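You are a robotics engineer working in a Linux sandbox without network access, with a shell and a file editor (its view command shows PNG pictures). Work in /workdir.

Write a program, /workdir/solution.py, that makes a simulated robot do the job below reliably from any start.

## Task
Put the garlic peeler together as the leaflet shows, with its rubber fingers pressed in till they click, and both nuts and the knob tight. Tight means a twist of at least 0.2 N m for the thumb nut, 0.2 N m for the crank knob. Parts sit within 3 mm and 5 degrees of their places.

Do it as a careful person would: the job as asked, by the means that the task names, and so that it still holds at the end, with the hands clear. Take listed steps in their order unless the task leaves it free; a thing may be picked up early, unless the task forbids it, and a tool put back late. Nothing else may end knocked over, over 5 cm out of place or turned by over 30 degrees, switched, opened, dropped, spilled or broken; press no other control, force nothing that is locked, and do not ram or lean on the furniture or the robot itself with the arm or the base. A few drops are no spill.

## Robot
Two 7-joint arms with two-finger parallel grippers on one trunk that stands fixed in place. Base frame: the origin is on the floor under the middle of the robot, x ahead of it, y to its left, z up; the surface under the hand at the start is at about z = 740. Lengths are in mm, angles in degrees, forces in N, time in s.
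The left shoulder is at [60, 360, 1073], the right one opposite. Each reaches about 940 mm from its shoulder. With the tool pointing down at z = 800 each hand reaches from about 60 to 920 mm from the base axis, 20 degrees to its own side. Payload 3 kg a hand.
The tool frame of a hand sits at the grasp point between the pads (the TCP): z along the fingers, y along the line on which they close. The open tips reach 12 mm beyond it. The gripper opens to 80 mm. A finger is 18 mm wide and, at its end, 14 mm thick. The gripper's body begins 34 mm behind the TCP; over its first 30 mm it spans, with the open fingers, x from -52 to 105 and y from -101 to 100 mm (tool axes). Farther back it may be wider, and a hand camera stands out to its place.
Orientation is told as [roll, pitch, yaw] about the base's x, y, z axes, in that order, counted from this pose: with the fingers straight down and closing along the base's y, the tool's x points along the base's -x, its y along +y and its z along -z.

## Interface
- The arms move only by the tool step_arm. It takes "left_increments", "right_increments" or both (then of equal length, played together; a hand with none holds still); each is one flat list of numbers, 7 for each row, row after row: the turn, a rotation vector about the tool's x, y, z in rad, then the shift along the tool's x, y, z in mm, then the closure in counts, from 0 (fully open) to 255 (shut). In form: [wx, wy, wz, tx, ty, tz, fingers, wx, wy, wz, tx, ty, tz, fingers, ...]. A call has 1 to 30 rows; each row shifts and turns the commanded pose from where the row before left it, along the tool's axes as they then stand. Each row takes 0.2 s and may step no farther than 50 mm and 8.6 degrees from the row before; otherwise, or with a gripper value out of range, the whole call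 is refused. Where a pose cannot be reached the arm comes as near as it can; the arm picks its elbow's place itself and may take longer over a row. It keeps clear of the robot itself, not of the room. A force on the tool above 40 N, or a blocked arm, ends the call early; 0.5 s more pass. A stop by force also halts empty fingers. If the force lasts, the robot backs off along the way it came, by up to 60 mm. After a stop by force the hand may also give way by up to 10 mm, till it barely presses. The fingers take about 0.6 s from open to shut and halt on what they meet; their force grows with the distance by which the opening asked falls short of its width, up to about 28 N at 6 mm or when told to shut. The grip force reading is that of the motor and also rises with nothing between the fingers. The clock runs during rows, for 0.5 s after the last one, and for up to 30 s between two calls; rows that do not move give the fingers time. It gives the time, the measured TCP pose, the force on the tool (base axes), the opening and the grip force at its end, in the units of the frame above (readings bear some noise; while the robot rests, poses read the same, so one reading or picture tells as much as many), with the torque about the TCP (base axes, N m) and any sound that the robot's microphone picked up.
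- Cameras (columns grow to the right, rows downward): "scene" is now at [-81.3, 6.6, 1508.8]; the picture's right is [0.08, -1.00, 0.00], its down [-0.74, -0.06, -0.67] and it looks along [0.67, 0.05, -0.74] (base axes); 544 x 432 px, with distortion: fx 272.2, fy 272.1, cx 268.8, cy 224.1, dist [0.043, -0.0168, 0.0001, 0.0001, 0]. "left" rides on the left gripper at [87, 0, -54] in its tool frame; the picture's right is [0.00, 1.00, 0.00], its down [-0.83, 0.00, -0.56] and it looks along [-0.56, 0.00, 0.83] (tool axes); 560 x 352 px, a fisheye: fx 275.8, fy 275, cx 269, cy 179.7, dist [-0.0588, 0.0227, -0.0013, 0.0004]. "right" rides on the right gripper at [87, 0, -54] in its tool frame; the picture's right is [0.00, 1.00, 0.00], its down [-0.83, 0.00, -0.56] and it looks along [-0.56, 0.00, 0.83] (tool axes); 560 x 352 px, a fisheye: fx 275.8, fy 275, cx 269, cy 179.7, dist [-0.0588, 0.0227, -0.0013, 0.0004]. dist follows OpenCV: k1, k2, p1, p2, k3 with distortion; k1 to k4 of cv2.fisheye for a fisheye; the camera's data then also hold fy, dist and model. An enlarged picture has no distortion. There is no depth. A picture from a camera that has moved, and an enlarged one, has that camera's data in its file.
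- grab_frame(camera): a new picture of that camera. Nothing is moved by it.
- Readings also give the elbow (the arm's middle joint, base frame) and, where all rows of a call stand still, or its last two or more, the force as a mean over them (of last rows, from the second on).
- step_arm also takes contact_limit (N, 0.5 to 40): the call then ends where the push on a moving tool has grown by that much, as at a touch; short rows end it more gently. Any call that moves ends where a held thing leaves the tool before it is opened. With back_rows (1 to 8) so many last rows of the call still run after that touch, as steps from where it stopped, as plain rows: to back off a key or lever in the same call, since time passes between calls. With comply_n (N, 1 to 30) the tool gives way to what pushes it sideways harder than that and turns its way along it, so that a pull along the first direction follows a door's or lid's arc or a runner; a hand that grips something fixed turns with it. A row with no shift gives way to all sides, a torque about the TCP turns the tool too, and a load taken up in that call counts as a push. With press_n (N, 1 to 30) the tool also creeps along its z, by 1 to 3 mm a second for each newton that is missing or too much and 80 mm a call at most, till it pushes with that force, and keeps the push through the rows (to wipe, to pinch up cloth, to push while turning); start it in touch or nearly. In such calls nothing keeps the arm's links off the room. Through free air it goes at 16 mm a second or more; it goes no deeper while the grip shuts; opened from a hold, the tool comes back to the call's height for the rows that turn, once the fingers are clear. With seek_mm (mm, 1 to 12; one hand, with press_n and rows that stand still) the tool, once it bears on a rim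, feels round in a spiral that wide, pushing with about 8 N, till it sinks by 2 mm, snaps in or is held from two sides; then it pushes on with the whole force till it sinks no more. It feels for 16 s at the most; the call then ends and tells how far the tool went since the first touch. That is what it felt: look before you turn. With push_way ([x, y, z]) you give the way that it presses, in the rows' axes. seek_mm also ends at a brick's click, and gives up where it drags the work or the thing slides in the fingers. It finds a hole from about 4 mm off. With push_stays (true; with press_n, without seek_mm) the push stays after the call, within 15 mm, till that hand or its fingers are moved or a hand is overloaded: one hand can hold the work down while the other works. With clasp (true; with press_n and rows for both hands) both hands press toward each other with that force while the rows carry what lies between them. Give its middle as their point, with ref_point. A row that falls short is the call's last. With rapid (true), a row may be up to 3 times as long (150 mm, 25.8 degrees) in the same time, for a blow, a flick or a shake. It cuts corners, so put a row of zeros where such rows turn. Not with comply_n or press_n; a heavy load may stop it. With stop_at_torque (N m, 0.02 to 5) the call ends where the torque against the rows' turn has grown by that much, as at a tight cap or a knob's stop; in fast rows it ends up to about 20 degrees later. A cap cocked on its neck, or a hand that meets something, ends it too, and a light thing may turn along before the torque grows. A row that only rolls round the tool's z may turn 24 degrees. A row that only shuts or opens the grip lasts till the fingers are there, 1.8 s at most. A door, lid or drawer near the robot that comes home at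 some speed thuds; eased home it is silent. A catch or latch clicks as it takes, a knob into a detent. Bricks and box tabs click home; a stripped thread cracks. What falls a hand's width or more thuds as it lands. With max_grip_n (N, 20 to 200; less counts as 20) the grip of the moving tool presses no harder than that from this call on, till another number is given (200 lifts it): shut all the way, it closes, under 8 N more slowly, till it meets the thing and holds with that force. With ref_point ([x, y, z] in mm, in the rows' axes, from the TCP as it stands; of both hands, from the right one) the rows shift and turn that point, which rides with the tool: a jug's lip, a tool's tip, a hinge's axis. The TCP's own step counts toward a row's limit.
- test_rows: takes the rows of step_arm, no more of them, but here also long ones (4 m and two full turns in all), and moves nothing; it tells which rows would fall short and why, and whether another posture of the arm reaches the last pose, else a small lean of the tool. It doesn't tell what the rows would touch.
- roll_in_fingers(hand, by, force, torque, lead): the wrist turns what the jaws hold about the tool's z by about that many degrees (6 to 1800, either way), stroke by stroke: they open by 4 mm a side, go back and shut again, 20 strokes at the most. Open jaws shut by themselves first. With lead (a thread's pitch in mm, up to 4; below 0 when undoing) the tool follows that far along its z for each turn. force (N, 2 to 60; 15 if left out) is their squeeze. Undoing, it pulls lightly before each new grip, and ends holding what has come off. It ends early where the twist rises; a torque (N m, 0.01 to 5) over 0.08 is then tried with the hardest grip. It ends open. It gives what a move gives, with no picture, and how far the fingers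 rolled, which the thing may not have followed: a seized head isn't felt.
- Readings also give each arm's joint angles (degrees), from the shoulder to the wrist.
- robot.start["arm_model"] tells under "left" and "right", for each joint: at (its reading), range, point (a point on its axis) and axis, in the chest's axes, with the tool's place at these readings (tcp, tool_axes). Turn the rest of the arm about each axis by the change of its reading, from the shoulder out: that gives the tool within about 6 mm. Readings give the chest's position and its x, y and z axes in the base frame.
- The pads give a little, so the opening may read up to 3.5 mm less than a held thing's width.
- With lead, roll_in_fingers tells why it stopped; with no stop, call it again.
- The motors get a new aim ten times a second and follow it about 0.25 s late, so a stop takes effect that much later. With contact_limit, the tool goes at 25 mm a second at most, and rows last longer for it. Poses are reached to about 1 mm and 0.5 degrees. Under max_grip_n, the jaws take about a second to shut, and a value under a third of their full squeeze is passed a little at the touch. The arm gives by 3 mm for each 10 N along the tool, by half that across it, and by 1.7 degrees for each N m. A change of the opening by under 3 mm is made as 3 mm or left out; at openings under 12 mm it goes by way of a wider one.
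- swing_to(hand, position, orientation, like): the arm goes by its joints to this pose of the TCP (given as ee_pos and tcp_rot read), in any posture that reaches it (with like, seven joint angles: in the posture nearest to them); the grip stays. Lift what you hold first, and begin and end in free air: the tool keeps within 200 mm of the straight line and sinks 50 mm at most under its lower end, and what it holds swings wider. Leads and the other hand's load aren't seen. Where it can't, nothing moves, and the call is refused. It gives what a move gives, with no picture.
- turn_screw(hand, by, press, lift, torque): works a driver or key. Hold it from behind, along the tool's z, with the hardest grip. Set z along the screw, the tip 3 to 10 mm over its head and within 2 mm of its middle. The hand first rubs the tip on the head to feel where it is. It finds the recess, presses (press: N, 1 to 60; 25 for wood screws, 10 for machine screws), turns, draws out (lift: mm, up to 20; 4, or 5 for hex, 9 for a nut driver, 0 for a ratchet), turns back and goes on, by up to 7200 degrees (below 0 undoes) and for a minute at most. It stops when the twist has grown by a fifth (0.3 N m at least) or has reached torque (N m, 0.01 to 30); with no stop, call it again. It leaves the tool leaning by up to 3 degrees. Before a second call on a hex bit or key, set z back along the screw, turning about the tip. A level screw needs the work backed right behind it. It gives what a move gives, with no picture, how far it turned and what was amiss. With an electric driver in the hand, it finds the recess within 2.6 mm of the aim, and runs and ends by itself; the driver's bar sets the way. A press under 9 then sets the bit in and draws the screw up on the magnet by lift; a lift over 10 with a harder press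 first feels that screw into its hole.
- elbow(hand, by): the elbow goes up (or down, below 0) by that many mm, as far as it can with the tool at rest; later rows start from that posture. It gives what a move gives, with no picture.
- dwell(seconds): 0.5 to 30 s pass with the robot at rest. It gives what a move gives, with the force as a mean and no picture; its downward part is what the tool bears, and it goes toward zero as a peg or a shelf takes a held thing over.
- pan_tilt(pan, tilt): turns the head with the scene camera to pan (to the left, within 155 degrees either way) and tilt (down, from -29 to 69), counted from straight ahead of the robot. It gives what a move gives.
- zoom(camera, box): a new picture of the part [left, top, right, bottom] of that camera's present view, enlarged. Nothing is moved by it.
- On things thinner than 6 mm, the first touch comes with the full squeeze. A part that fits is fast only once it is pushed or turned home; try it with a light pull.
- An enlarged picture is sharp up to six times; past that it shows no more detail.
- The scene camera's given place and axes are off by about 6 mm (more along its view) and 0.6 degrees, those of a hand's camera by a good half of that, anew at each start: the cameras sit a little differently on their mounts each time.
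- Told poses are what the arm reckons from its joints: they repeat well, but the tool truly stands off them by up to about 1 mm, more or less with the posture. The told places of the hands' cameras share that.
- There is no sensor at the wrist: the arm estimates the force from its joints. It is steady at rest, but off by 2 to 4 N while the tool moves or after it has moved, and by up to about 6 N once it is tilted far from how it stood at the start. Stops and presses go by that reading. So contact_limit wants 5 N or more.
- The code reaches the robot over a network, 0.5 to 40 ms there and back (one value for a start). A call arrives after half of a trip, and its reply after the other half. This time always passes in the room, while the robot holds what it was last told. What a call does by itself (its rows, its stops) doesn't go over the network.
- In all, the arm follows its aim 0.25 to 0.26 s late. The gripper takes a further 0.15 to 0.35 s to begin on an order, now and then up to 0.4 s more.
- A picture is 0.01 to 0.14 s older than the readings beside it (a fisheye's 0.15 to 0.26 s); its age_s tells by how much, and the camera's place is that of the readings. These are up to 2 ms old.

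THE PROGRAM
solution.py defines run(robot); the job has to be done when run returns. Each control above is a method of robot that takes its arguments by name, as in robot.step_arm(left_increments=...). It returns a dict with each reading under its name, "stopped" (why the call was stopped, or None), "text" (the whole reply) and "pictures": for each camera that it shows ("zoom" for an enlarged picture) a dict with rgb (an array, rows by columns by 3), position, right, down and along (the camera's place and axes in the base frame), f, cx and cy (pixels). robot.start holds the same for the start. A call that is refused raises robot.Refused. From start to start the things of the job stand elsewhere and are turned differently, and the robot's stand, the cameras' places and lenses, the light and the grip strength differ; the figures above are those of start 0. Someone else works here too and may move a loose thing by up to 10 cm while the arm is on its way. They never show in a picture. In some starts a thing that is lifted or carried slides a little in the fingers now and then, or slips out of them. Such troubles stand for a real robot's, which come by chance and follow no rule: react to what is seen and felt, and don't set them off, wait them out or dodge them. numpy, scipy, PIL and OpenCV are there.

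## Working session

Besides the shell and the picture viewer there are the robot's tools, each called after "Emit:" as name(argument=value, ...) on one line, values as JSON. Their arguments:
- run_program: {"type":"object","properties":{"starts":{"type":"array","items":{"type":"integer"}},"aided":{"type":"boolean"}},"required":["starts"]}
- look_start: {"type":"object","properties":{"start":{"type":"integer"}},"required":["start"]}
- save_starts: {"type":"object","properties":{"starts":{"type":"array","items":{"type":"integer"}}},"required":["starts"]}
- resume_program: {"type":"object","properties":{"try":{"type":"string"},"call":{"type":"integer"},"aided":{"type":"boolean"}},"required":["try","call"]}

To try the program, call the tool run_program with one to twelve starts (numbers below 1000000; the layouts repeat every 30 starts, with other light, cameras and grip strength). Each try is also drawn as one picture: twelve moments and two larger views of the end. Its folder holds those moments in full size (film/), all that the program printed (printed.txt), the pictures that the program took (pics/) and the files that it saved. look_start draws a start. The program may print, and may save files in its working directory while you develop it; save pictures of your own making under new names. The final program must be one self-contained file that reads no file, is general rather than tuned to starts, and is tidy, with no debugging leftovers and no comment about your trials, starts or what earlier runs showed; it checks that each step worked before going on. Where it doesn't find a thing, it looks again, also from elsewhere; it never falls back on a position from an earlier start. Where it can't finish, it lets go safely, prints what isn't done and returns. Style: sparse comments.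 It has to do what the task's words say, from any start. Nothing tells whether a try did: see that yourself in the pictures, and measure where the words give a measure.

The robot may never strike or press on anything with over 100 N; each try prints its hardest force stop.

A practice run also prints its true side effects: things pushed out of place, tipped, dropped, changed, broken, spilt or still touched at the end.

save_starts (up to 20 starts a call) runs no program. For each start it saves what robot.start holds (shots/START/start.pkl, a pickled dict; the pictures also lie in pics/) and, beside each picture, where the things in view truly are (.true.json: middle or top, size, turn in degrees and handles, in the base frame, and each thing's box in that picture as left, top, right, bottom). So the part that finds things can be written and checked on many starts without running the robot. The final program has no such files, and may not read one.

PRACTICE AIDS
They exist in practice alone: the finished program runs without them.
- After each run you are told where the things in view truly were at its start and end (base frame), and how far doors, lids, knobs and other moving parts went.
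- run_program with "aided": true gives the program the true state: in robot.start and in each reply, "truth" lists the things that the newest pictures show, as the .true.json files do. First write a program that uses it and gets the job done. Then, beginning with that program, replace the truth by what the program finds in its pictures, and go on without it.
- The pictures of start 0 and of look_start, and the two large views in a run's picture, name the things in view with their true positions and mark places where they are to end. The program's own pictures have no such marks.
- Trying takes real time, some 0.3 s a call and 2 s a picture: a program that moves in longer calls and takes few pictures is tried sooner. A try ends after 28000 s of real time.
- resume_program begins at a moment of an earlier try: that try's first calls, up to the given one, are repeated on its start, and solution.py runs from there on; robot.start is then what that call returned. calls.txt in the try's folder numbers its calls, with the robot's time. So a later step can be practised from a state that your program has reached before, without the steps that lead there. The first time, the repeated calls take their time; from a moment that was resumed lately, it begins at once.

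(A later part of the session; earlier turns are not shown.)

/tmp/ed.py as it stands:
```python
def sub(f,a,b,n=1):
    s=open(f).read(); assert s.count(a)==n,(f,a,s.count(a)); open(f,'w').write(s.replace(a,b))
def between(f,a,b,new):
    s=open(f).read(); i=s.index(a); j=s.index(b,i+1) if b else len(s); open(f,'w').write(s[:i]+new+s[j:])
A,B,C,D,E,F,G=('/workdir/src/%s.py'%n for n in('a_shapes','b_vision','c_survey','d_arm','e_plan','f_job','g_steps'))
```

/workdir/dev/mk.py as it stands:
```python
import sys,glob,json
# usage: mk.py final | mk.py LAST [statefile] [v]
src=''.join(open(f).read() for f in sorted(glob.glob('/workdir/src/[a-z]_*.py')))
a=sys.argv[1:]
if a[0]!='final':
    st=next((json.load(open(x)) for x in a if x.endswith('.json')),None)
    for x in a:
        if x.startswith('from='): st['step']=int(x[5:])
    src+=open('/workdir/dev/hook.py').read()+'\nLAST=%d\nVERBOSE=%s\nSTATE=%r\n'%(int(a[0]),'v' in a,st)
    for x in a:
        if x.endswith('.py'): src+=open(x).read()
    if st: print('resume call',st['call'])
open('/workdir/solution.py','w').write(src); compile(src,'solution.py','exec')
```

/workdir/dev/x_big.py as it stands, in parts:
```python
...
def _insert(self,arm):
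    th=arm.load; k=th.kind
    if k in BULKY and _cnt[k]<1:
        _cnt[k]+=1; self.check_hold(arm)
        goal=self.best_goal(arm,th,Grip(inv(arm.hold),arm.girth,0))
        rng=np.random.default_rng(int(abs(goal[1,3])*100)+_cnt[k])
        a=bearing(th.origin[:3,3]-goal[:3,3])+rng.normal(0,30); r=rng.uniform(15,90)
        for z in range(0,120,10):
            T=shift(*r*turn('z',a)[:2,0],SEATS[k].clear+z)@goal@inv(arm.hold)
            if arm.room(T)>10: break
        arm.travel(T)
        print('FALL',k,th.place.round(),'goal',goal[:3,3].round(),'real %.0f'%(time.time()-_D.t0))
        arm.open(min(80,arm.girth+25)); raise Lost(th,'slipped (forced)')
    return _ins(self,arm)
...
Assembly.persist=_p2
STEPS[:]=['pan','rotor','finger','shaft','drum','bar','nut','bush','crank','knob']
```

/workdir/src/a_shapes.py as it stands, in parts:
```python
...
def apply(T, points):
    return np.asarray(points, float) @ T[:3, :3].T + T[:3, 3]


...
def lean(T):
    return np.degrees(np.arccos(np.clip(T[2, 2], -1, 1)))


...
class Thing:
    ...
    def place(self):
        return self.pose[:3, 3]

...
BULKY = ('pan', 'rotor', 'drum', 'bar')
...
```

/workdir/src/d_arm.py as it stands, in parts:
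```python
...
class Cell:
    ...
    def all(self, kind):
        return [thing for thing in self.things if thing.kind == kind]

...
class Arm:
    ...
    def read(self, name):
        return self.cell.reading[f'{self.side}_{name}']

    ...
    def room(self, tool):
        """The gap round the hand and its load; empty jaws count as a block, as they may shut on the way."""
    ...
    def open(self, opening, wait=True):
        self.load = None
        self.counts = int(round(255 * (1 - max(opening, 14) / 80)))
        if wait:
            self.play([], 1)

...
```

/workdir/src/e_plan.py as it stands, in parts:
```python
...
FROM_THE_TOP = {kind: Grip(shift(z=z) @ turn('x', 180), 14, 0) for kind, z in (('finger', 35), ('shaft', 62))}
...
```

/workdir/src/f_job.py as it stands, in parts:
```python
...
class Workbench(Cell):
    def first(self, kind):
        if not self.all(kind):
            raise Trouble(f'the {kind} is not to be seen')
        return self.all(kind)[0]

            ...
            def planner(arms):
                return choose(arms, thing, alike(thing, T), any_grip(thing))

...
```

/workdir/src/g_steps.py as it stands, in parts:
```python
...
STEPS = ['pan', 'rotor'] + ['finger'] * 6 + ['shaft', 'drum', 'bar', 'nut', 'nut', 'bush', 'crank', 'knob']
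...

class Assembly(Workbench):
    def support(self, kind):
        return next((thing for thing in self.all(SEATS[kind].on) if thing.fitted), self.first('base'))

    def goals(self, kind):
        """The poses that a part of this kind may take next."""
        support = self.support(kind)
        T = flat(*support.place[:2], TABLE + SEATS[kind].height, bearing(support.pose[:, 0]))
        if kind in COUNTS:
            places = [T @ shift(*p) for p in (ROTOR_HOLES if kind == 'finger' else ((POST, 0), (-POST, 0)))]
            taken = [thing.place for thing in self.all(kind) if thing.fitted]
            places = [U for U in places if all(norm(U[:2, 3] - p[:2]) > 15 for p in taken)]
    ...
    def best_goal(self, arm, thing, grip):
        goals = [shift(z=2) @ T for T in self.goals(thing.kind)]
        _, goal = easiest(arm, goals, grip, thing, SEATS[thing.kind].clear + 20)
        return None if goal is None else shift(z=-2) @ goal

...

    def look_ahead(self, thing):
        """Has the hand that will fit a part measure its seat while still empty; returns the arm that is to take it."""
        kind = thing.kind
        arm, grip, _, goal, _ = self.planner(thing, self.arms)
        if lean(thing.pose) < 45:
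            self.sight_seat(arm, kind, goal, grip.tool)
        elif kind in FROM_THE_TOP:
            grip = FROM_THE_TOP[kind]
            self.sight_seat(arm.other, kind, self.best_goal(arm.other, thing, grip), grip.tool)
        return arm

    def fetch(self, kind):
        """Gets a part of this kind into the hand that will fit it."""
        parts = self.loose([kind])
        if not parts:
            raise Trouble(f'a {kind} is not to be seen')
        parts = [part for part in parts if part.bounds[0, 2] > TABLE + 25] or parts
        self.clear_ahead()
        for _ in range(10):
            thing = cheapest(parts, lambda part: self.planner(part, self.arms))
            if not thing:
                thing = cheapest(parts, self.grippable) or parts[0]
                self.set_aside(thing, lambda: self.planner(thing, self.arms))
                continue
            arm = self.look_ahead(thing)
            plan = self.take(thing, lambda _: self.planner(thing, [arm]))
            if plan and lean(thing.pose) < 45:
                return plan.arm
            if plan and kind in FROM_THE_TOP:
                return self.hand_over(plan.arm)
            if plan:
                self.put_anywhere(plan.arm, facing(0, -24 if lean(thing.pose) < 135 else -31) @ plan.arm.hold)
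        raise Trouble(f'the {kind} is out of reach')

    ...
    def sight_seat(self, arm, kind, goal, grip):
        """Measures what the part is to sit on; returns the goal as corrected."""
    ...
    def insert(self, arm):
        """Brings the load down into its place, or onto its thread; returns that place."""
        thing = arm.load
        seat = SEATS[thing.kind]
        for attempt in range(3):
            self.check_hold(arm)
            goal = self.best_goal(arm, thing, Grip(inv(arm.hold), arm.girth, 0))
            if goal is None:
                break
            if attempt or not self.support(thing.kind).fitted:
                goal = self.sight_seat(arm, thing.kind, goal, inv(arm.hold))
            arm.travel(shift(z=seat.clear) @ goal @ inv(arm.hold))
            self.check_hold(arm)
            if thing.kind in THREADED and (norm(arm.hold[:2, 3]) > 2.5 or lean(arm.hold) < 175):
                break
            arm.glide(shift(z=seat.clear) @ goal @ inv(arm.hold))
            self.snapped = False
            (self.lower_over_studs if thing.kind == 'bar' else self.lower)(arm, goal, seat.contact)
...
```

```bash
cd /workdir; cat > /tmp/e4.py <<'EOF'
exec(open('/tmp/ed.py').read())
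between(G,"    def look_ahead(self, thing):","    def fetch(self",'''    def look_ahead(self, thing):
        """Has the hand that will fit a part measure its seat while still empty; returns the arm that is to take it."""
        kind = thing.kind
        arm, grip, _, goal, _ = self.planner(thing, self.arms)
        seat = apply(self.goals(kind)[0], thing.cloud)
        covered = ((thing.bounds[0] < seat.max(0)) & (thing.bounds[1] > seat.min(0)))[:2].all()
        self.sighted = self.support(kind).fitted and not covered
        if self.sighted and lean(thing.pose) < 45:
            self.sight_seat(arm, kind, goal, grip.tool)
        elif self.sighted and kind in FROM_THE_TOP:
            grip = FROM_THE_TOP[kind]
            self.sight_seat(arm.other, kind, self.best_goal(arm.other, thing, grip), grip.tool)
        return arm

''')
sub(G,"if attempt or not self.support(thing.kind).fitted:","if attempt or not self.sighted:")
sub(G,"class Assembly(Workbench):\n","class Assembly(Workbench):\n    sighted = False\n\n")
EOF
python /tmp/e4.py; for s in 90 93 95 96 99 100 102 103; do echo "--- $s"; grep -h "FALL\|AT SEAT\|TRUTH.*\(pan\|rotor\)\|grasp\|!!" runs/041_start$s/log.txt | sed "s/'//g; s/TRUTH {name: //; s/foot_top_z//" | cut -c1-110 | awk '/FALL/{f=1} f' | uniq | awk 'NR<=13' ; done 2>&1 | grep -v "base is not" | head -90
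```

```text
--- 90
FALL pan [756. 127. 851.] goal [711.  98. 754.] real 128
  skin pan, centre: [762.0, 125.0, 775.0], yaw: -109.0, tilt: 20, : [728.0, 821.0]}
  !! Lost(the pan slipped (forced)) _insert:2111 < fit:1867
  skin pan, centre: [760.0, 128.0, 776.0], yaw: -106.0, tilt: 19, : [730.0, 821.0]}
  > grasp pan [758. 126. 763.] w3.0/1.5 cost 0.0 gap 12.6
  skin pan, centre: [746.0, 52.0, 909.0], yaw: -131.0, tilt: 0, : [898.0, 920.0]}
  skin pan, centre: [710.0, 97.0, 803.0], yaw: -132.0, tilt: 0, : [792.0, 815.0]}
  skin pan, centre: [711.0, 97.0, 766.0], yaw: -132.0, tilt: 0, : [755.0, 777.0]}
  > grasp rotor [472. 277. 739.] w27.8/28.0 cost 0.0 gap 28.0
  peeler rotor, centre: [678.0, 122.0, 860.0], yaw: -83.0, tilt: 0, : [842.0, 878.0]}
FALL rotor [677. 123. 841.] goal [711.  98. 765.] real 315
  peeler rotor, centre: [677.0, 123.0, 797.0], yaw: -83.0, tilt: 4, : [773.0, 820.0]}
  !! Lost(the rotor slipped (forced)) _insert:2111 < fit:1867
--- 93
FALL pan [558. 191. 793.] goal [602. 160. 754.] real 134
  skin pan, centre: [546.0, 190.0, 773.0], yaw: -156.0, tilt: 19, : [728.0, 818.0]}
  !! Lost(the pan slipped (forced)) _insert:2111 < fit:1867
  > grasp pan [548. 189. 762.] w3.0/1.5 cost 0.0 gap 12.2
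  skin pan, centre: [657.0, 127.0, 829.0], yaw: 134.0, tilt: 0, : [817.0, 840.0]}
  skin pan, centre: [604.0, 160.0, 766.0], yaw: 134.0, tilt: 0, : [755.0, 777.0]}
  > grasp rotor [403. 390. 740.] w27.8/28.0 cost 0.0 gap 28.0
  peeler rotor, centre: [598.0, 173.0, 810.0], yaw: -107.0, tilt: 0, : [792.0, 828.0]}
FALL rotor [597. 174. 792.] goal [603. 161. 765.] real 289
  peeler rotor, centre: [597.0, 174.0, 799.0], yaw: -108.0, tilt: 4, : [775.0, 822.0]}
  !! Lost(the rotor slipped (forced)) _insert:2111 < fit:1867
  > AT SEAT [596.5 173.3 780.6] yaw 71.9 lean 3.9
--- 95
FALL pan [715. 139. 872.] goal [700. 110. 754.] real 131
  skin pan, centre: [757.0, 109.0, 774.0], yaw: 99.0, tilt: 20, : [733.0, 815.0]}
  !! Lost(the pan slipped (forced)) _insert:2111 < fit:1867
  !! Lost(the pan is not where it was) spot:1371 < measure:1411 < survey:1914
  > grasp pan [753. 110. 764.] w4.0/1.5 cost 0.0 gap 9.3
  skin pan, centre: [758.0, 103.0, 774.0], yaw: 109.0, tilt: 20, : [729.0, 820.0]}
  !! Lost(the pan slipped out of the fingers) check_load:900 < play:888 < travel:992 < _trav:2089 < measure:14
  > grasp pan [753. 104. 763.] w2.8/1.5 cost 0.0 gap 10.1
  skin pan, centre: [700.0, 110.0, 766.0], yaw: 108.0, tilt: 0, : [755.0, 777.0]}
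  > grasp rotor [488. 340. 739.] w27.9/28.0 cost 0.0 gap 28.0
  peeler rotor, centre: [671.0, 148.0, 891.0], yaw: -96.0, tilt: 0, : [873.0, 909.0]}
FALL rotor [670. 148. 873.] goal [700. 110. 765.] real 638
  peeler rotor, centre: [670.0, 149.0, 796.0], yaw: -96.0, tilt: 4, : [773.0, 820.0]}
--- 96
FALL pan [698.  93. 872.] goal [694.  66. 754.] real 133
  skin pan, centre: [693.0, 66.0, 769.0], yaw: -170.0, tilt: 3, : [754.0, 785.0]}
  !! Lost(the pan slipped (forced)) _insert:2111 < fit:1867
  skin pan, centre: [693.0, 66.0, 766.0], yaw: -172.0, tilt: 0, : [755.0, 777.0]}
  > AT SEAT [693.5  66.1 755.2] yaw 75.5 lean 0.5
  > grasp pan [692.  65. 754.] w3.7/1.5 cost 0.0 gap 11.2
  > grasp rotor [506. 267. 740.] w27.9/28.0 cost 0.0 gap 28.0
  peeler rotor, centre: [673.0, 113.0, 890.0], yaw: 136.0, tilt: 0, : [872.0, 908.0]}
FALL rotor [673. 112. 873.] goal [694.  66. 765.] real 274
  peeler rotor, centre: [669.0, 103.0, 797.0], yaw: 143.0, tilt: 4, : [774.0, 820.0]}
  !! Lost(the rotor slipped (forced)) _insert:2111 < fit:1867
--- 99
FALL pan [607. 162. 873.] goal [594. 144. 754.] real 148
  skin pan, centre: [658.0, 148.0, 773.0], yaw: -23.0, tilt: 19, : [729.0, 816.0]}
  !! Lost(the pan slipped (forced)) _insert:2111 < fit:1867
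  > grasp pan [655. 147. 762.] w2.8/1.5 cost 0.0 gap 11.3
  skin pan, centre: [593.0, 144.0, 766.0], yaw: -22.0, tilt: 0, : [755.0, 777.0]}
  > grasp rotor [370. 378. 739.] w27.8/28.0 cost 0.6 gap 28.0
  peeler rotor, centre: [562.0, 169.0, 821.0], yaw: -159.0, tilt: 0, : [803.0, 839.0]}
FALL rotor [563. 168. 802.] goal [594. 144. 765.] real 365
  peeler rotor, centre: [561.0, 170.0, 797.0], yaw: -159.0, tilt: 4, : [774.0, 820.0]}
  !! Lost(the rotor slipped (forced)) _insert:2111 < fit:1867
--- 100
FALL pan [668. 198. 872.] goal [634. 148. 754.] real 129
  skin pan, centre: [732.0, 187.0, 762.0], yaw: 11.0, tilt: 9, : [736.0, 787.0]}
  !! Lost(the pan slipped (forced)) _insert:2111 < fit:1867
  > grasp pan [731. 188. 751.] w3.5/1.5 cost 0.0 gap 15.2
  skin pan, centre: [729.0, 89.0, 843.0], yaw: -80.0, tilt: 0, : [832.0, 854.0]}
  skin pan, centre: [633.0, 147.0, 802.0], yaw: -80.0, tilt: 0, : [791.0, 814.0]}
  skin pan, centre: [633.0, 147.0, 766.0], yaw: -79.0, tilt: 0, : [755.0, 777.0]}
  > grasp rotor [425. 400. 740.] w27.9/28.0 cost 0.0 gap 24.9
  peeler rotor, centre: [643.0, 211.0, 888.0], yaw: 85.0, tilt: 1, : [870.0, 907.0]}
FALL rotor [643. 212. 871.] goal [634. 148. 765.] real 271
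  peeler rotor, centre: [642.0, 198.0, 819.0], yaw: 79.0, tilt: 58, : [754.0, 884.0]}
  !! Lost(the rotor slipped (forced)) _insert:2111 < fit:1867
  !! Lost(the rotor is not where it was) spot:1371 < measure:1411 < survey:1914
--- 102
FALL pan [636.  99. 871.] goal [607.  39. 754.] real 136
  skin pan, centre: [682.0, 117.0, 762.0], yaw: 80.0, tilt: 9, : [735.0, 789.0]}
  !! Lost(the pan slipped (forced)) _insert:2111 < fit:1867
  > grasp pan [681. 116. 751.] w3.2/1.5 cost 0.0 gap 22.3
  skin pan, centre: [528.0, -70.0, 838.0], yaw: 23.0, tilt: 0, : [826.0, 849.0]}
  skin pan, centre: [608.0, 39.0, 802.0], yaw: 23.0, tilt: 0, : [791.0, 814.0]}
  skin pan, centre: [608.0, 39.0, 766.0], yaw: 25.0, tilt: 0, : [755.0, 777.0]}
  > grasp rotor [354. 174. 739.] w28.1/28.0 cost 0.0 gap 28.0
  peeler rotor, centre: [598.0, 75.0, 890.0], yaw: 165.0, tilt: 0, : [872.0, 908.0]}
FALL rotor [597.  76. 872.] goal [606.  41. 765.] real 299
  peeler rotor, centre: [599.0, 66.0, 798.0], yaw: 164.0, tilt: 4, : [775.0, 821.0]}
```

```bash
cd /workdir; python - <<'EOF'
s=open('dev/x_big.py').read()
s=s.replace("""    if k in BULKY and _cnt[k]<1:
""","""    big=self.first('base').place[0]>650
    if k!='pan' and (k in BULKY)==big and _cnt[k]<1:
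""").replace("r=rng.uniform(15,90)","r=rng.uniform(10,80) if big else rng.uniform(0,2.5)").replace("if arm.room(T)>10: break","if arm.room(T)>10 or not big: break")
s=s.replace("STEPS[:]=['pan','rotor','finger','shaft','drum','bar','nut','bush','crank','knob']","""STEPS[:]=['pan','rotor','finger','shaft','drum','bar','nut','bush','crank','knob']
_fit=Assembly.fit
def _fit2(self,k):
    if self.first('base').place[0]<=650 or k in STEPS[:6]: _fit(self,k)
Assembly.fit=_fit2""")
open('dev/x_big.py','w').write(s)
EOF
python dev/mk.py 10 dev/x_big.py
```

```text
(no output)
```

Emit:
run_program(starts=[90,93,95,96,99,98,102,105], aided=true)

```text
start 90: the program ran to its end; ended at 549 s after 186 calls; force stops 0; side effects: none; picture: runs/042_start90/film.png
truly, at the start (base frame, mm): peeler base middle [712.0, 97.0, 798.0], turned -83.0 degrees; skin pan middle [811.0, 340.0, 751.0], turned -99.0 degrees; peeler rotor middle [472.0, 275.0, 757.0], turned -104.0 degrees; drive shaft middle [490.0, -247.0, 790.0], turned -90.0 degrees; peeling drum middle [667.0, -199.0, 776.0], turned -91.0 degrees; bearing bar middle [579.0, 18.0, 757.0], turned -83.0 degrees; brass bush middle [433.0, 160.0, 749.0], turned 70.0 degrees; peeler crank middle [467.0, 447.0, 764.0], turned -112.0 degrees; rubber finger middle [439.0, -323.0, 747.0], turned 146.0 degrees; rubber finger middle [436.0, -175.0, 747.0], turned -114.0 degrees; rubber finger middle [417.0, -119.0, 747.0], turned -59.0 degrees; rubber finger middle [430.0, 75.0, 747.0], turned 100.0 degrees; rubber finger middle [468.0, -51.0, 747.0], turned -46.0 degrees; rubber finger middle [559.0, -151.0, 747.0], turned -143.0 degrees; thumb nut middle [413.0, -39.0, 748.0], turned 113.0 degrees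; thumb nut middle [709.0, -78.0, 748.0], turned 127.0 degrees
truly, at the end (base frame, mm): peeler base middle [712.0, 97.0, 798.0], turned -83.0 degrees; skin pan middle [712.0, 97.0, 766.0], turned -108.0 degrees; peeler rotor middle [693.0, 122.0, 798.0], turned -84.0 degrees; drive shaft middle [490.0, -247.0, 790.0], turned -90.0 degrees; peeling drum middle [667.0, -199.0, 776.0], turned -91.0 degrees; bearing bar middle [579.0, 18.0, 757.0], turned -83.0 degrees; brass bush middle [433.0, 160.0, 749.0], turned 70.0 degrees; peeler crank middle [467.0, 447.0, 764.0], turned -112.0 degrees; rubber finger middle [439.0, -323.0, 747.0], turned 146.0 degrees; rubber finger middle [436.0, -175.0, 747.0], turned -114.0 degrees; rubber finger middle [417.0, -119.0, 747.0], turned -59.0 degrees; rubber finger middle [430.0, 75.0, 747.0], turned 100.0 degrees; rubber finger middle [468.0, -51.0, 747.0], turned -46.0 degrees; rubber finger middle [559.0, -151.0, 747.0], turned -143.0 degrees; thumb nut middle [413.0, -39.0, 748.0], turned 113.0 degrees; thumb nut middle [709.0, -78.0, 748.0], turned 127.0 degrees
FALL rotor [697. 142. 870.] goal [711.  98. 765.] real 155
Trouble: the rotor is not where it was
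Trouble: the rotor is not where it was
Trouble: the rotor is not where it was
Trouble: the rotor is not where it was
Trouble: the rotor is not where it was
step 1 Traceback (most recent call last):
  File "solution.py", line 2087, in run
    job.persist(_traced(job.fit),STEPS[i])
    ~~~~~~~~~~~^^^^^^^^^^^^^^^^^^^^^^^^^^^
  File "solution.py", line 2130, in _p2
    raise Trouble('giving up')
<run_path>.Trouble: giving up

start 93: the program ran to its end; ended at 1434 s after 684 calls; force stops 0; side effects: none; picture: runs/042_start93/film.png
truly, at the start (base frame, mm): peeler base middle [604.0, 160.0, 798.0], turned -108.0 degrees; skin pan middle [570.0, 385.0, 751.0], turned -90.0 degrees; peeler rotor middle [404.0, 390.0, 757.0], turned -81.0 degrees; drive shaft middle [390.0, -147.0, 790.0], turned -90.0 degrees; peeling drum middle [613.0, -144.0, 776.0], turned -143.0 degrees; bearing bar middle [445.0, 160.0, 757.0], turned -84.0 degrees; brass bush middle [301.0, 320.0, 749.0], turned 124.0 degrees; peeler crank middle [654.0, 526.0, 764.0], turned 7.0 degrees; rubber finger middle [476.0, -69.0, 747.0], turned -59.0 degrees; rubber finger middle [323.0, -86.0, 747.0], turned -61.0 degrees; rubber finger middle [673.0, 0.0, 747.0], turned -92.0 degrees; rubber finger middle [366.0, 200.0, 747.0], turned -44.0 degrees; rubber finger middle [477.0, -138.0, 747.0], turned -30.0 degrees; rubber finger middle [306.0, 39.0, 747.0], turned 105.0 degrees; thumb nut middle [302.0, 219.0, 748.0], turned 142.0 degrees; thumb nut middle [371.0, 259.0, 748.0], turned 110.0 degrees
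truly, at the end (base frame, mm): peeler base middle [604.0, 160.0, 798.0], turned -108.0 degrees; skin pan middle [604.0, 161.0, 766.0], turned -154.0 degrees; peeler rotor middle [604.0, 160.0, 782.0], turned -109.0 degrees; drive shaft middle [604.0, 160.0, 830.0], turned -108.0 degrees; peeling drum middle [605.0, 161.0, 794.0], turned -97.0 degrees; bearing bar middle [604.0, 160.0, 837.0], turned 72.0 degrees; brass bush middle [301.0, 320.0, 749.0], turned 124.0 degrees; peeler crank middle [654.0, 526.0, 764.0], turned 7.0 degrees; rubber finger middle [476.0, -69.0, 747.0], turned -59.0 degrees; rubber finger middle [323.0, -86.0, 747.0], turned -61.0 degrees; rubber finger middle [673.0, 0.0, 747.0], turned -92.0 degrees; rubber finger middle [366.0, 200.0, 747.0], turned -44.0 degrees; rubber finger middle [477.0, -138.0, 747.0], turned -30.0 degrees; rubber finger middle [644.0, 169.0, 787.0], turned -173.0 degrees; thumb nut middle [302.0, 219.0, 748.0], turned 142.0 degrees; thumb nut middle [607.0, 225.0, 850.0], turned -68.0 degrees
Trouble: the pan is not where it was
Trouble: the pan slipped out of the fingers
FALL finger [644. 167. 783.] goal [644. 170. 767.] real 347
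FALL shaft [603. 158. 831.] goal [603. 160. 786.] real 571
Trouble: the shaft is out of reach
Trouble: the shaft slipped out of the fingers
Trouble: the shaft is out of reach
Trouble: the shaft slipped out of the fingers
FALL nut [633. 253. 865.] goal [633. 254. 842.] real 1318
Trouble: the nut is not where it was
Trouble: the nut is out of reach
Trouble: the nut is not where it was
Trouble: the nut is out of reach
Trouble: the nut is out of reach
step 6 Traceback (most recent call last):
  File "solution.py", line 2087, in run
    job.persist(_traced(job.fit),STEPS[i])
    ~~~~~~~~~~~^^^^^^^^^^^^^^^^^^^^^^^^^^^
  File "solution.py", line 2130, in _p2
    raise Trouble('giving up')
<run_path>.Trouble: giving up

start 95: the program ran to its end; ended at 765 s after 456 calls; force stops 0; side effects: none; picture: runs/042_start95/film.png
truly, at the start (base frame, mm): peeler base middle [701.0, 109.0, 798.0], turned -96.0 degrees; skin pan middle [683.0, 394.0, 751.0], turned 131.0 degrees; peeler rotor middle [489.0, 340.0, 757.0], turned -97.0 degrees; drive shaft middle [490.0, -197.0, 790.0], turned -90.0 degrees; peeling drum middle [770.0, -119.0, 776.0], turned -6.0 degrees; bearing bar middle [548.0, 114.0, 757.0], turned -91.0 degrees; brass bush middle [490.0, 102.0, 749.0], turned -79.0 degrees; peeler crank middle [467.0, 493.0, 764.0], turned 63.0 degrees; rubber finger middle [556.0, -231.0, 747.0], turned 17.0 degrees; rubber finger middle [608.0, -41.0, 747.0], turned 104.0 degrees; rubber finger middle [414.0, -120.0, 747.0], turned 24.0 degrees; rubber finger middle [387.0, 79.0, 747.0], turned 99.0 degrees; rubber finger middle [473.0, -284.0, 747.0], turned 93.0 degrees; rubber finger middle [454.0, 59.0, 747.0], turned 173.0 degrees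; thumb nut middle [652.0, -223.0, 748.0], turned 0.0 degrees; thumb nut middle [427.0, -3.0, 748.0], turned -161.0 degrees
truly, at the end (base frame, mm): peeler base middle [701.0, 109.0, 798.0], turned -96.0 degrees; skin pan middle [700.0, 109.0, 766.0], turned 80.0 degrees; peeler rotor middle [701.0, 109.0, 782.0], turned -160.0 degrees; drive shaft middle [701.0, 109.0, 830.0], turned -40.0 degrees; peeling drum middle [701.0, 109.0, 794.0], turned 26.0 degrees; bearing bar middle [700.0, 109.0, 837.0], turned 84.0 degrees; brass bush middle [399.0, 171.0, 749.0], turned 57.0 degrees; peeler crank middle [467.0, 493.0, 764.0], turned 63.0 degrees; rubber finger middle [556.0, -231.0, 747.0], turned 17.0 degrees; rubber finger middle [608.0, -41.0, 747.0], turned 104.0 degrees; rubber finger middle [414.0, -120.0, 747.0], turned 24.0 degrees; rubber finger middle [739.0, 123.0, 787.0], turned -141.0 degrees; rubber finger middle [473.0, -284.0, 747.0], turned 93.0 degrees; rubber finger middle [454.0, 59.0, 747.0], turned 173.0 degrees; thumb nut middle [652.0, -223.0, 748.0], turned 0.0 degrees; thumb nut middle [427.0, -3.0, 748.0], turned -161.0 degrees
FALL rotor [658. 133. 812.] goal [700. 110. 765.] real 167
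FALL drum [670.  75. 894.] goal [702. 109. 758.] real 537
FALL bar [653. 149. 883.] goal [700. 110. 832.] real 687
Trouble: the rails is out of reach
Trouble: the rails is out of reach
Trouble: the rails is out of reach
Trouble: the rails is out of reach
Trouble: the rails is out of reach
Trouble: the rails is out of reach
step 9 Traceback (most recent call last):
  File "solution.py", line 2088, in run
    _dump(job,LAST); job.persist(_traced(job.tidy_up)); job.free_hands(); print('all done, real %.0f'%(time.time()-_D.t0))
                     ~~~~~~~~~~~^^^^^^^^^^^^^^^^^^^^^^
  File "solution.py", line 2130, in _p2
    raise Trouble('giving up')
<run_path>.Trouble: giving up

start 96: the program ran to its end; ended at 508 s after 188 calls; force stops 0; side effects: none; picture: runs/042_start96/film.png
truly, at the start (base frame, mm): peeler base middle [693.0, 66.0, 798.0], turned -104.0 degrees; skin pan middle [723.0, 332.0, 751.0], turned -97.0 degrees; peeler rotor middle [505.0, 267.0, 757.0], turned 169.0 degrees; drive shaft middle [490.0, -247.0, 790.0], turned -90.0 degrees; peeling drum middle [712.0, -164.0, 776.0], turned -72.0 degrees; bearing bar middle [563.0, 50.0, 757.0], turned -90.0 degrees; brass bush middle [478.0, -52.0, 749.0], turned -159.0 degrees; peeler crank middle [608.0, 501.0, 764.0], turned -139.0 degrees; rubber finger middle [541.0, -272.0, 747.0], turned -132.0 degrees; rubber finger middle [412.0, -188.0, 747.0], turned 139.0 degrees; rubber finger middle [596.0, -321.0, 747.0], turned 89.0 degrees; rubber finger middle [648.0, -292.0, 747.0], turned 96.0 degrees; rubber finger middle [423.0, -39.0, 747.0], turned -105.0 degrees; rubber finger middle [558.0, -174.0, 747.0], turned 74.0 degrees; thumb nut middle [497.0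, 2.0, 748.0], turned 60.0 degrees; thumb nut middle [500.0, 105.0, 748.0], turned -175.0 degrees
truly, at the end (base frame, mm): peeler base middle [693.0, 66.0, 798.0], turned -104.0 degrees; skin pan middle [693.0, 66.0, 766.0], turned -150.0 degrees; peeler rotor middle [676.0, 111.0, 814.0], turned 152.0 degrees; drive shaft middle [490.0, -247.0, 790.0], turned -90.0 degrees; peeling drum middle [712.0, -164.0, 776.0], turned -72.0 degrees; bearing bar middle [563.0, 50.0, 757.0], turned -90.0 degrees; brass bush middle [478.0, -52.0, 749.0], turned -159.0 degrees; peeler crank middle [608.0, 501.0, 764.0], turned -139.0 degrees; rubber finger middle [541.0, -272.0, 747.0], turned -132.0 degrees; rubber finger middle [412.0, -188.0, 747.0], turned 139.0 degrees; rubber finger middle [596.0, -321.0, 747.0], turned 89.0 degrees; rubber finger middle [648.0, -292.0, 747.0], turned 96.0 degrees; rubber finger middle [423.0, -39.0, 747.0], turned -105.0 degrees; rubber finger middle [558.0, -174.0, 747.0], turned 74.0 degrees; thumb nut middle [497.0, 2.0, 748.0], turned 60.0 degrees; thumb nut middle [500.0, 105.0, 748.0], turned -175.0 degrees
FALL rotor [678. 124. 873.] goal [694.  66. 765.] real 162
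Trouble: the rotor is not where it was
Trouble: the rotor is not where it was
Trouble: the rotor is not where it was
Trouble: there is no place from which to look at the rotor
Trouble: there is no place from which to look at the rotor
step 1 Traceback (most recent call last):
  File "solution.py", line 2087, in run
    job.persist(_traced(job.fit),STEPS[i])
    ~~~~~~~~~~~^^^^^^^^^^^^^^^^^^^^^^^^^^^
  File "solution.py", line 2130, in _p2
    raise Trouble('giving up')
<run_path>.Trouble: giving up

start 99: the program ran to its end; ended at 1747 s after 801 calls; force stops 0; side effects: none; picture: runs/042_start99/film.png
truly, at the start (base frame, mm): peeler base middle [593.0, 144.0, 798.0], turned -99.0 degrees; skin pan middle [598.0, 462.0, 751.0], turned 88.0 degrees; peeler rotor middle [369.0, 378.0, 757.0], turned -130.0 degrees; drive shaft middle [390.0, -147.0, 790.0], turned -90.0 degrees; peeling drum middle [598.0, -93.0, 776.0], turned -95.0 degrees; bearing bar middle [455.0, 138.0, 757.0], turned -92.0 degrees; brass bush middle [595.0, 337.0, 749.0], turned -101.0 degrees; peeler crank middle [396.0, 513.0, 764.0], turned -151.0 degrees; rubber finger middle [339.0, -208.0, 747.0], turned -80.0 degrees; rubber finger middle [300.0, -58.0, 747.0], turned -142.0 degrees; rubber finger middle [375.0, 55.0, 747.0], turned 102.0 degrees; rubber finger middle [477.0, -46.0, 747.0], turned 110.0 degrees; rubber finger middle [433.0, -195.0, 747.0], turned -126.0 degrees; rubber finger middle [313.0, -149.0, 747.0], turned 71.0 degrees; thumb nut middle [506.0, 340.0, 748.0], turned 98.0 degrees; thumb nut middle [319.0, 66.0, 748.0], turned -122.0 degrees
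truly, at the end (base frame, mm): peeler base middle [593.0, 144.0, 798.0], turned -99.0 degrees; skin pan middle [593.0, 144.0, 766.0], turned -21.0 degrees; peeler rotor middle [593.0, 144.0, 783.0], turned -161.0 degrees; peeling drum middle [594.0, 144.0, 794.0], turned -75.0 degrees; bearing bar middle [592.0, 144.0, 837.0], turned -99.0 degrees; brass bush middle [592.0, 145.0, 845.0], turned -101.0 degrees; peeler crank middle [555.0, 164.0, 877.0], turned 167.0 degrees; rubber finger middle [339.0, -208.0, 747.0], turned -80.0 degrees; rubber finger middle [300.0, -58.0, 747.0], turned -142.0 degrees; rubber finger middle [632.0, 157.0, 787.0], turned -96.0 degrees; rubber finger middle [477.0, -46.0, 747.0], turned 110.0 degrees; rubber finger middle [433.0, -195.0, 747.0], turned -126.0 degrees; rubber finger middle [313.0, -149.0, 747.0], turned 71.0 degrees; thumb nut middle [586.0, 254.0, 769.0], turned 38.0 degrees; thumb nut middle [607.0, 241.0, 850.0], turned -166.0 degrees; crank knob middle [619.0, 123.0, 789.0], turned 137.0 degrees
Trouble: the rotor slipped out of the fingers
FALL finger [630. 157. 783.] goal [632. 158. 767.] real 351
FALL shaft [593. 144. 829.] goal [594. 144. 786.] real 597
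Trouble: the bar slipped out of the fingers
FALL nut [606. 242. 867.] goal [609. 241. 842.] real 899
FALL bush [594. 145. 882.] goal [593. 144. 832.] real 1448
FALL crank [592. 145. 883.] goal [593. 144. 850.] real 1678
FALL knob [592. 144. 885.] goal [594. 144. 862.] real 1950
Trouble: the shaft is not where it was
Trouble: a knob is not to be seen
Trouble: a knob is not to be seen
Trouble: a knob is not to be seen
Trouble: a knob is not to be seen
step 9 Traceback (most recent call last):
  File "solution.py", line 2087, in run
    job.persist(_traced(job.fit),STEPS[i])
    ~~~~~~~~~~~^^^^^^^^^^^^^^^^^^^^^^^^^^^
  File "solution.py", line 2130, in _p2
    raise Trouble('giving up')
<run_path>.Trouble: giving up

start 98: the program ran to its end; ended at 289 s after 140 calls; force stops 0; side effects: none; picture: runs/042_start98/film.png
truly, at the start (base frame, mm): peeler base middle [712.0, 94.0, 798.0], turned -92.0 degrees; skin pan middle [714.0, 388.0, 751.0], turned 154.0 degrees; peeler rotor middle [474.0, 347.0, 757.0], turned 12.0 degrees; drive shaft middle [500.0, -190.0, 790.0], turned -88.0 degrees; peeling drum middle [682.0, -166.0, 776.0], turned -88.0 degrees; bearing bar middle [576.0, 94.0, 757.0], turned -92.0 degrees; brass bush middle [418.0, 210.0, 749.0], turned 46.0 degrees; peeler crank middle [465.0, 471.0, 764.0], turned -175.0 degrees; rubber finger middle [616.0, 253.0, 747.0], turned -167.0 degrees; rubber finger middle [500.0, 18.0, 747.0], turned 145.0 degrees; rubber finger middle [443.0, -122.0, 747.0], turned -112.0 degrees; rubber finger middle [556.0, -150.0, 747.0], turned -40.0 degrees; rubber finger middle [389.0, -79.0, 747.0], turned 134.0 degrees; rubber finger middle [416.0, -29.0, 747.0], turned -105.0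 degrees; thumb nut middle [486.0, 166.0, 748.0], turned 169.0 degrees; thumb nut middle [429.0, 34.0, 748.0], turned 126.0 degrees
truly, at the end (base frame, mm): peeler base middle [712.0, 94.0, 798.0], turned -92.0 degrees; skin pan middle [711.0, 94.0, 766.0], turned 122.0 degrees; peeler rotor middle [692.0, 115.0, 798.0], turned -32.0 degrees; drive shaft middle [500.0, -190.0, 790.0], turned -88.0 degrees; peeling drum middle [682.0, -166.0, 776.0], turned -88.0 degrees; bearing bar middle [576.0, 94.0, 757.0], turned -92.0 degrees; brass bush middle [418.0, 210.0, 749.0], turned 46.0 degrees; peeler crank middle [465.0, 471.0, 764.0], turned -175.0 degrees; rubber finger middle [616.0, 253.0, 747.0], turned -167.0 degrees; rubber finger middle [500.0, 18.0, 747.0], turned 145.0 degrees; rubber finger middle [443.0, -122.0, 747.0], turned -112.0 degrees; rubber finger middle [556.0, -150.0, 747.0], turned -40.0 degrees; rubber finger middle [389.0, -79.0, 747.0], turned 134.0 degrees; rubber finger middle [416.0, -29.0, 747.0], turned -105.0 degrees; thumb nut middle [486.0, 166.0, 748.0], turned 169.0 degrees; thumb nut middle [429.0, 34.0, 748.0], turned 126.0 degrees
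FALL rotor [692. 113. 802.] goal [711.  93. 765.] real 162
Trouble: the rotor is out of reach
Trouble: the rotor is out of reach
Trouble: the rotor is out of reach
Trouble: the rotor is out of reach
Trouble: the rotor is out of reach
step 1 Traceback (most recent call last):
  File "solution.py", line 2087, in run
    job.persist(_traced(job.fit),STEPS[i])
    ~~~~~~~~~~~^^^^^^^^^^^^^^^^^^^^^^^^^^^
  File "solution.py", line 2130, in _p2
    raise Trouble('giving up')
<run_path>.Trouble: giving up

start 102: the program ran to its end; ended at 560 s after 279 calls; force stops 0; side effects: none; picture: runs/042_start102/film.png
truly, at the start (base frame, mm): peeler base middle [607.0, 40.0, 798.0], turned -76.0 degrees; skin pan middle [723.0, 309.0, 751.0], turned 76.0 degrees; peeler rotor middle [355.0, 173.0, 757.0], turned -179.0 degrees; drive shaft middle [390.0, -297.0, 790.0], turned -90.0 degrees; peeling drum middle [601.0, -353.0, 776.0], turned -21.0 degrees; bearing bar middle [471.0, 8.0, 757.0], turned -92.0 degrees; brass bush middle [533.0, -177.0, 749.0], turned -35.0 degrees; peeler crank middle [409.0, 389.0, 764.0], turned -80.0 degrees; rubber finger middle [322.0, 65.0, 747.0], turned 13.0 degrees; rubber finger middle [486.0, -334.0, 747.0], turned -180.0 degrees; rubber finger middle [303.0, -95.0, 747.0], turned 166.0 degrees; rubber finger middle [454.0, -382.0, 747.0], turned 65.0 degrees; rubber finger middle [441.0, -308.0, 747.0], turned 78.0 degrees; rubber finger middle [352.0, -356.0, 747.0], turned 35.0 degrees; thumb nut middle [462.0, 246.0, 748.0], turned -37.0 degrees; thumb nut middle [589.0, -144.0, 748.0], turned 124.0 degrees
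truly, at the end (base frame, mm): peeler base middle [607.0, 40.0, 798.0], turned -76.0 degrees; skin pan middle [608.0, 40.0, 766.0], turned 72.0 degrees; peeler rotor middle [607.0, 39.0, 782.0], turned 165.0 degrees; drive shaft middle [737.0, 149.0, 747.0], turned -42.0 degrees; peeling drum middle [601.0, -353.0, 776.0], turned -21.0 degrees; bearing bar middle [471.0, 8.0, 757.0], turned -92.0 degrees; brass bush middle [533.0, -177.0, 749.0], turned -35.0 degrees; peeler crank middle [409.0, 389.0, 764.0], turned -80.0 degrees; rubber finger middle [647.0, 29.0, 787.0], turned 80.0 degrees; rubber finger middle [486.0, -334.0, 747.0], turned -180.0 degrees; rubber finger middle [303.0, -95.0, 747.0], turned 166.0 degrees; rubber finger middle [454.0, -382.0, 747.0], turned 65.0 degrees; rubber finger middle [441.0, -308.0, 747.0], turned 78.0 degrees; rubber finger middle [352.0, -356.0, 747.0], turned 35.0 degrees; thumb nut middle [462.0, 246.0, 748.0], turned -37.0 degrees; thumb nut middle [589.0, -144.0, 748.0], turned 124.0 degrees
FALL finger [645.  29. 782.] goal [647.  29. 767.] real 277
FALL shaft [606.  39. 833.] goal [607.  39. 786.] real 483
Trouble: the shaft is out of reach
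Trouble: the shaft is out of reach
Trouble: the shaft is out of reach
Trouble: the shaft is out of reach
Trouble: the shaft is out of reach
step 3 Traceback (most recent call last):
  File "solution.py", line 2087, in run
    job.persist(_traced(job.fit),STEPS[i])
    ~~~~~~~~~~~^^^^^^^^^^^^^^^^^^^^^^^^^^^
  File "solution.py", line 2130, in _p2
    raise Trouble('giving up')
<run_path>.Trouble: giving up

start 105: the program ran to its end; ended at 941 s after 476 calls; force stops 0; side effects: none; picture: runs/042_start105/film.png
truly, at the start (base frame, mm): peeler base middle [707.0, 45.0, 798.0], turned -79.0 degrees; skin pan middle [721.0, 377.0, 751.0], turned -123.0 degrees; peeler rotor middle [507.0, 308.0, 757.0], turned 97.0 degrees; drive shaft middle [496.0, -187.0, 790.0], turned -89.0 degrees; peeling drum middle [650.0, -238.0, 776.0], turned 87.0 degrees; bearing bar middle [579.0, 89.0, 757.0], turned -93.0 degrees; brass bush middle [504.0, 202.0, 749.0], turned -34.0 degrees; peeler crank middle [544.0, 531.0, 764.0], turned 50.0 degrees; rubber finger middle [621.0, -129.0, 747.0], turned 57.0 degrees; rubber finger middle [473.0, 126.0, 747.0], turned -4.0 degrees; rubber finger middle [403.0, -245.0, 747.0], turned 1.0 degrees; rubber finger middle [450.0, 3.0, 747.0], turned 18.0 degrees; rubber finger middle [401.0, -54.0, 747.0], turned -98.0 degrees; rubber finger middle [501.0, -269.0, 747.0], turned 103.0 degrees; thumb nut middle [664.0, 212.0, 748.0], turned -5.0 degrees; thumb nut middle [580.0, -70.0, 748.0], turned -50.0 degrees
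truly, at the end (base frame, mm): peeler base middle [707.0, 45.0, 798.0], turned -79.0 degrees; skin pan middle [708.0, 45.0, 766.0], turned -173.0 degrees; peeler rotor middle [707.0, 45.0, 782.0], turned 100.0 degrees; drive shaft middle [707.0, 45.0, 830.0], turned -80.0 degrees; peeling drum middle [707.0, 46.0, 794.0], turned 129.0 degrees; bearing bar middle [708.0, 45.0, 837.0], turned 101.0 degrees; brass bush middle [504.0, 203.0, 749.0], turned -34.0 degrees; peeler crank middle [544.0, 531.0, 764.0], turned 50.0 degrees; rubber finger middle [621.0, -129.0, 747.0], turned 57.0 degrees; rubber finger middle [485.0, 188.0, 747.0], turned 73.0 degrees; rubber finger middle [403.0, -245.0, 747.0], turned 1.0 degrees; rubber finger middle [450.0, 3.0, 747.0], turned 18.0 degrees; rubber finger middle [746.0, 31.0, 787.0], turned 131.0 degrees; rubber finger middle [501.0, -269.0, 747.0], turned 103.0 degrees; thumb nut middle [664.0, 212.0, 748.0], turned -5.0 degrees; thumb nut middle [610.0, -72.0, 748.0], turned -125.0 degrees
FALL rotor [698.  86. 872.] goal [708.  46. 765.] real 161
Trouble: the rotor is not where it was
Trouble: the rotor is not where it was
FALL drum [686.  26. 892.] goal [708.  44. 758.] real 787
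FALL bar [697.  56. 891.] goal [708.  46. 832.] real 937
Trouble: the rails is out of reach
Trouble: the rails is out of reach
Trouble: the rails is out of reach
Trouble: the rails is out of reach
Trouble: the rails is out of reach
Trouble: the rails is out of reach
step 9 Traceback (most recent call last):
  File "solution.py", line 2088, in run
    _dump(job,LAST); job.persist(_traced(job.tidy_up)); job.free_hands(); print('all done, real %.0f'%(time.time()-_D.t0))
                     ~~~~~~~~~~~^^^^^^^^^^^^^^^^^^^^^^
  File "solution.py", line 2130, in _p2
    raise Trouble('giving up')
<run_path>.Trouble: giving up
```

```bash
cd /workdir; for s in 90 98 105; do echo "--- $s"; awk '/FALL rotor/{f=1} f' runs/042_start$s/log.txt | sed "s/'//g; s/share //; s/ d\[.*->/ ->/" | grep -v "^  #\|things" | cut -c1-110 | awk '/\[[0-9]+\]/{ if ($5>0.55 || $3!="examine" && n++>24) print; next} {print}' | head -22; done
```

```text
--- 90
FALL rotor [697. 142. 870.] goal [711.  98. 765.] real 155
  TRUTH {name: peeler rotor, centre: [693.0, 122.0, 798.0], yaw: -84.0, tilt: 4, foot_top_z: [775.0, 820.0]}
  !! Lost(the rotor slipped (forced)) _insert:2117 < fit:1872 < _fit2:2135
  !! Lost(the rotor is not where it was) spot:1371 < measure:1411 < survey:1919
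Trouble: the rotor is not where it was
  [65] l spot rotor 0.21 -> [698.1  98.8 764.8] yaw 71.7 lean 8.1
  [66] l spot rotor 0.19 -> [701.2  86.8 764.8] yaw 99.6 lean 11.3
  [67] l spot rotor 0.28 -> [702.8 119.7 771.6] yaw 77.1 lean 1.9
  [68] l spot rotor 0.23 -> [722.9  87.6 768.9] yaw 76.0 lean 6.7
  [69] l spot rotor 0.32 -> [698.8 119.3 769.2] yaw 89.5 lean 7.6
  [70] l spot rotor 0.32 -> [698.3 118.9 766.6] yaw 88.2 lean 11.1
  [71] l spot rotor 0.21 -> [700.3 117.2 773. ] yaw 85.3 lean 4.8
  [72] l spot rotor 0.21 -> [703.   86.3 776.2] yaw 82.7 lean 3.3
  [73] l spot rotor 0.18 -> [694.2  90.6 776.6] yaw 108.4 lean 6.8
  [74] l spot rotor 0.25 -> [701.6  86.5 775.2] yaw 101.9 lean 9.3
  [75] l spot rotor 0.23 -> [696.3  89.4 777.5] yaw 82.3 lean 8.6
  [76] l spot rotor 0.28 -> [711.9  83.2 775.8] yaw 79.7 lean 8.0
  [77] l spot rotor 0.41 -> [689.6 118.5 783.4] yaw 102.8 lean 0.3
  [78] l spot rotor 0.25 -> [725.2 104.6 781.4] yaw 92.4 lean 10.6
  [79] l spot rotor 0.28 -> [697.2  90.5 784.2] yaw 107.9 lean 6.3
  [80] l spot rotor 0.25 -> [693.3  92.5 784.5] yaw 84.2 lean 6.5
  [81] l spot rotor 0.26 -> [694.9 103.4 784.6] yaw 124.3 lean 9.5
--- 98
FALL rotor [692. 113. 802.] goal [711.  93. 765.] real 162
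  TRUTH {name: peeler rotor, centre: [692.0, 115.0, 798.0], yaw: -32.0, tilt: 4, foot_top_z: [775.0, 820.0]}
  !! Lost(the rotor slipped (forced)) _insert:2117 < fit:1872 < _fit2:2135
  [35] l spot rotor 0.97 -> [692.1 112.  779.9] yaw 88.2 lean 3.9
  > AT SEAT [692.1 112.  779.9] yaw 88.2 lean 3.9
  !! Stuck(the rotor is out of reach) make_room:1559 < set_aside:1538 < fetch:1664 < fit:1870 < _fit2:2135
Trouble: the rotor is out of reach
  [41] l spot rotor 0.99 -> [692.2 112.1 779.7] yaw 88.3 lean 3.9
  > AT SEAT [692.2 112.1 779.7] yaw 88.3 lean 3.9
  !! Stuck(the rotor is out of reach) make_room:1559 < set_aside:1538 < fetch:1664 < fit:1870 < _fit2:2135
Trouble: the rotor is out of reach
  [47] l spot rotor 0.97 -> [692.3 112.3 779.8] yaw 88.2 lean 3.9
  > AT SEAT [692.3 112.3 779.8] yaw 88.2 lean 3.9
  !! Stuck(the rotor is out of reach) make_room:1559 < set_aside:1538 < fetch:1664 < fit:1870 < _fit2:2135
Trouble: the rotor is out of reach
  [53] l spot rotor 0.97 -> [692.3 112.2 779.9] yaw 88.2 lean 3.9
  > AT SEAT [692.3 112.2 779.9] yaw 88.2 lean 3.9
  !! Stuck(the rotor is out of reach) make_room:1559 < set_aside:1538 < fetch:1664 < fit:1870 < _fit2:2135
Trouble: the rotor is out of reach
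  [54] l spot rotor 0.29 -> [692.3 114.4 769.3] yaw 90.8 lean 2.8
  [55] l spot rotor 0.35 -> [690.  112.5 770.8] yaw 88.1 lean 7.8
  [56] l spot rotor 0.22 -> [700.3 113.9 764.3] yaw 85.6 lean 6.9
--- 105
FALL rotor [698.  86. 872.] goal [708.  46. 765.] real 161
  TRUTH {name: peeler rotor, centre: [701.0, 60.0, 796.0], yaw: 89.0, tilt: 21, foot_top_z: [749.0, 843.0]}
  !! Lost(the rotor slipped (forced)) _insert:2117 < fit:1872 < _fit2:2135
  !! Lost(the rotor is not where it was) spot:1371 < measure:1411 < survey:1919
Trouble: the rotor is not where it was
  [66] l spot rotor 0.30 -> [704.1  60.  767. ] yaw 95.0 lean 8.1
  [67] l spot rotor 0.32 -> [704.7  56.5 769.7] yaw 92.8 lean 0.6
  [68] l spot rotor 0.29 -> [700.9  58.7 772. ] yaw 92.4 lean 8.1
  [69] l spot rotor 0.32 -> [706.1  55.6 772.1] yaw 91.7 lean 9.8
  [70] l spot rotor 0.35 -> [705.7  54.1 769.1] yaw 88.6 lean 9.7
  [71] l spot rotor 0.25 -> [704.8  56.7 771.5] yaw 103.0 lean 9.2
  [72] l spot rotor 0.34 -> [703.6  57.6 776.9] yaw 96.3 lean 1.3
  [73] l spot rotor 0.32 -> [702.6  57.3 777.2] yaw 99.0 lean 5.7
  [74] l spot rotor 0.32 -> [706.9  55.3 776.9] yaw 97.9 lean 9.4
  [75] l spot rotor 0.36 -> [705.2  55.3 774.3] yaw 92.6 lean 8.4
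  [76] l spot rotor 0.30 -> [700.4  47.5 776.9] yaw 85.9 lean 9.0
  [77] l spot rotor 0.28 -> [696.1  53.6 783.5] yaw 79.5 lean 3.0
  [78] l spot rotor 0.31 -> [696.4  52.6 783.5] yaw 93.6 lean 7.2
  [79] l spot rotor 0.31 -> [705.3  52.7 783. ] yaw 100.4 lean 9.5
  [80] l spot rotor 0.36 -> [703.5  57.5 781.8] yaw 91.6 lean 7.2
  [81] l spot rotor 0.29 -> [698.9  50.6 783.8] yaw 87.9 lean 8.1
  [82] l spot rotor 0.15 -> [750.2  46.4 739.9] yaw -19.6 lean 0.0
```

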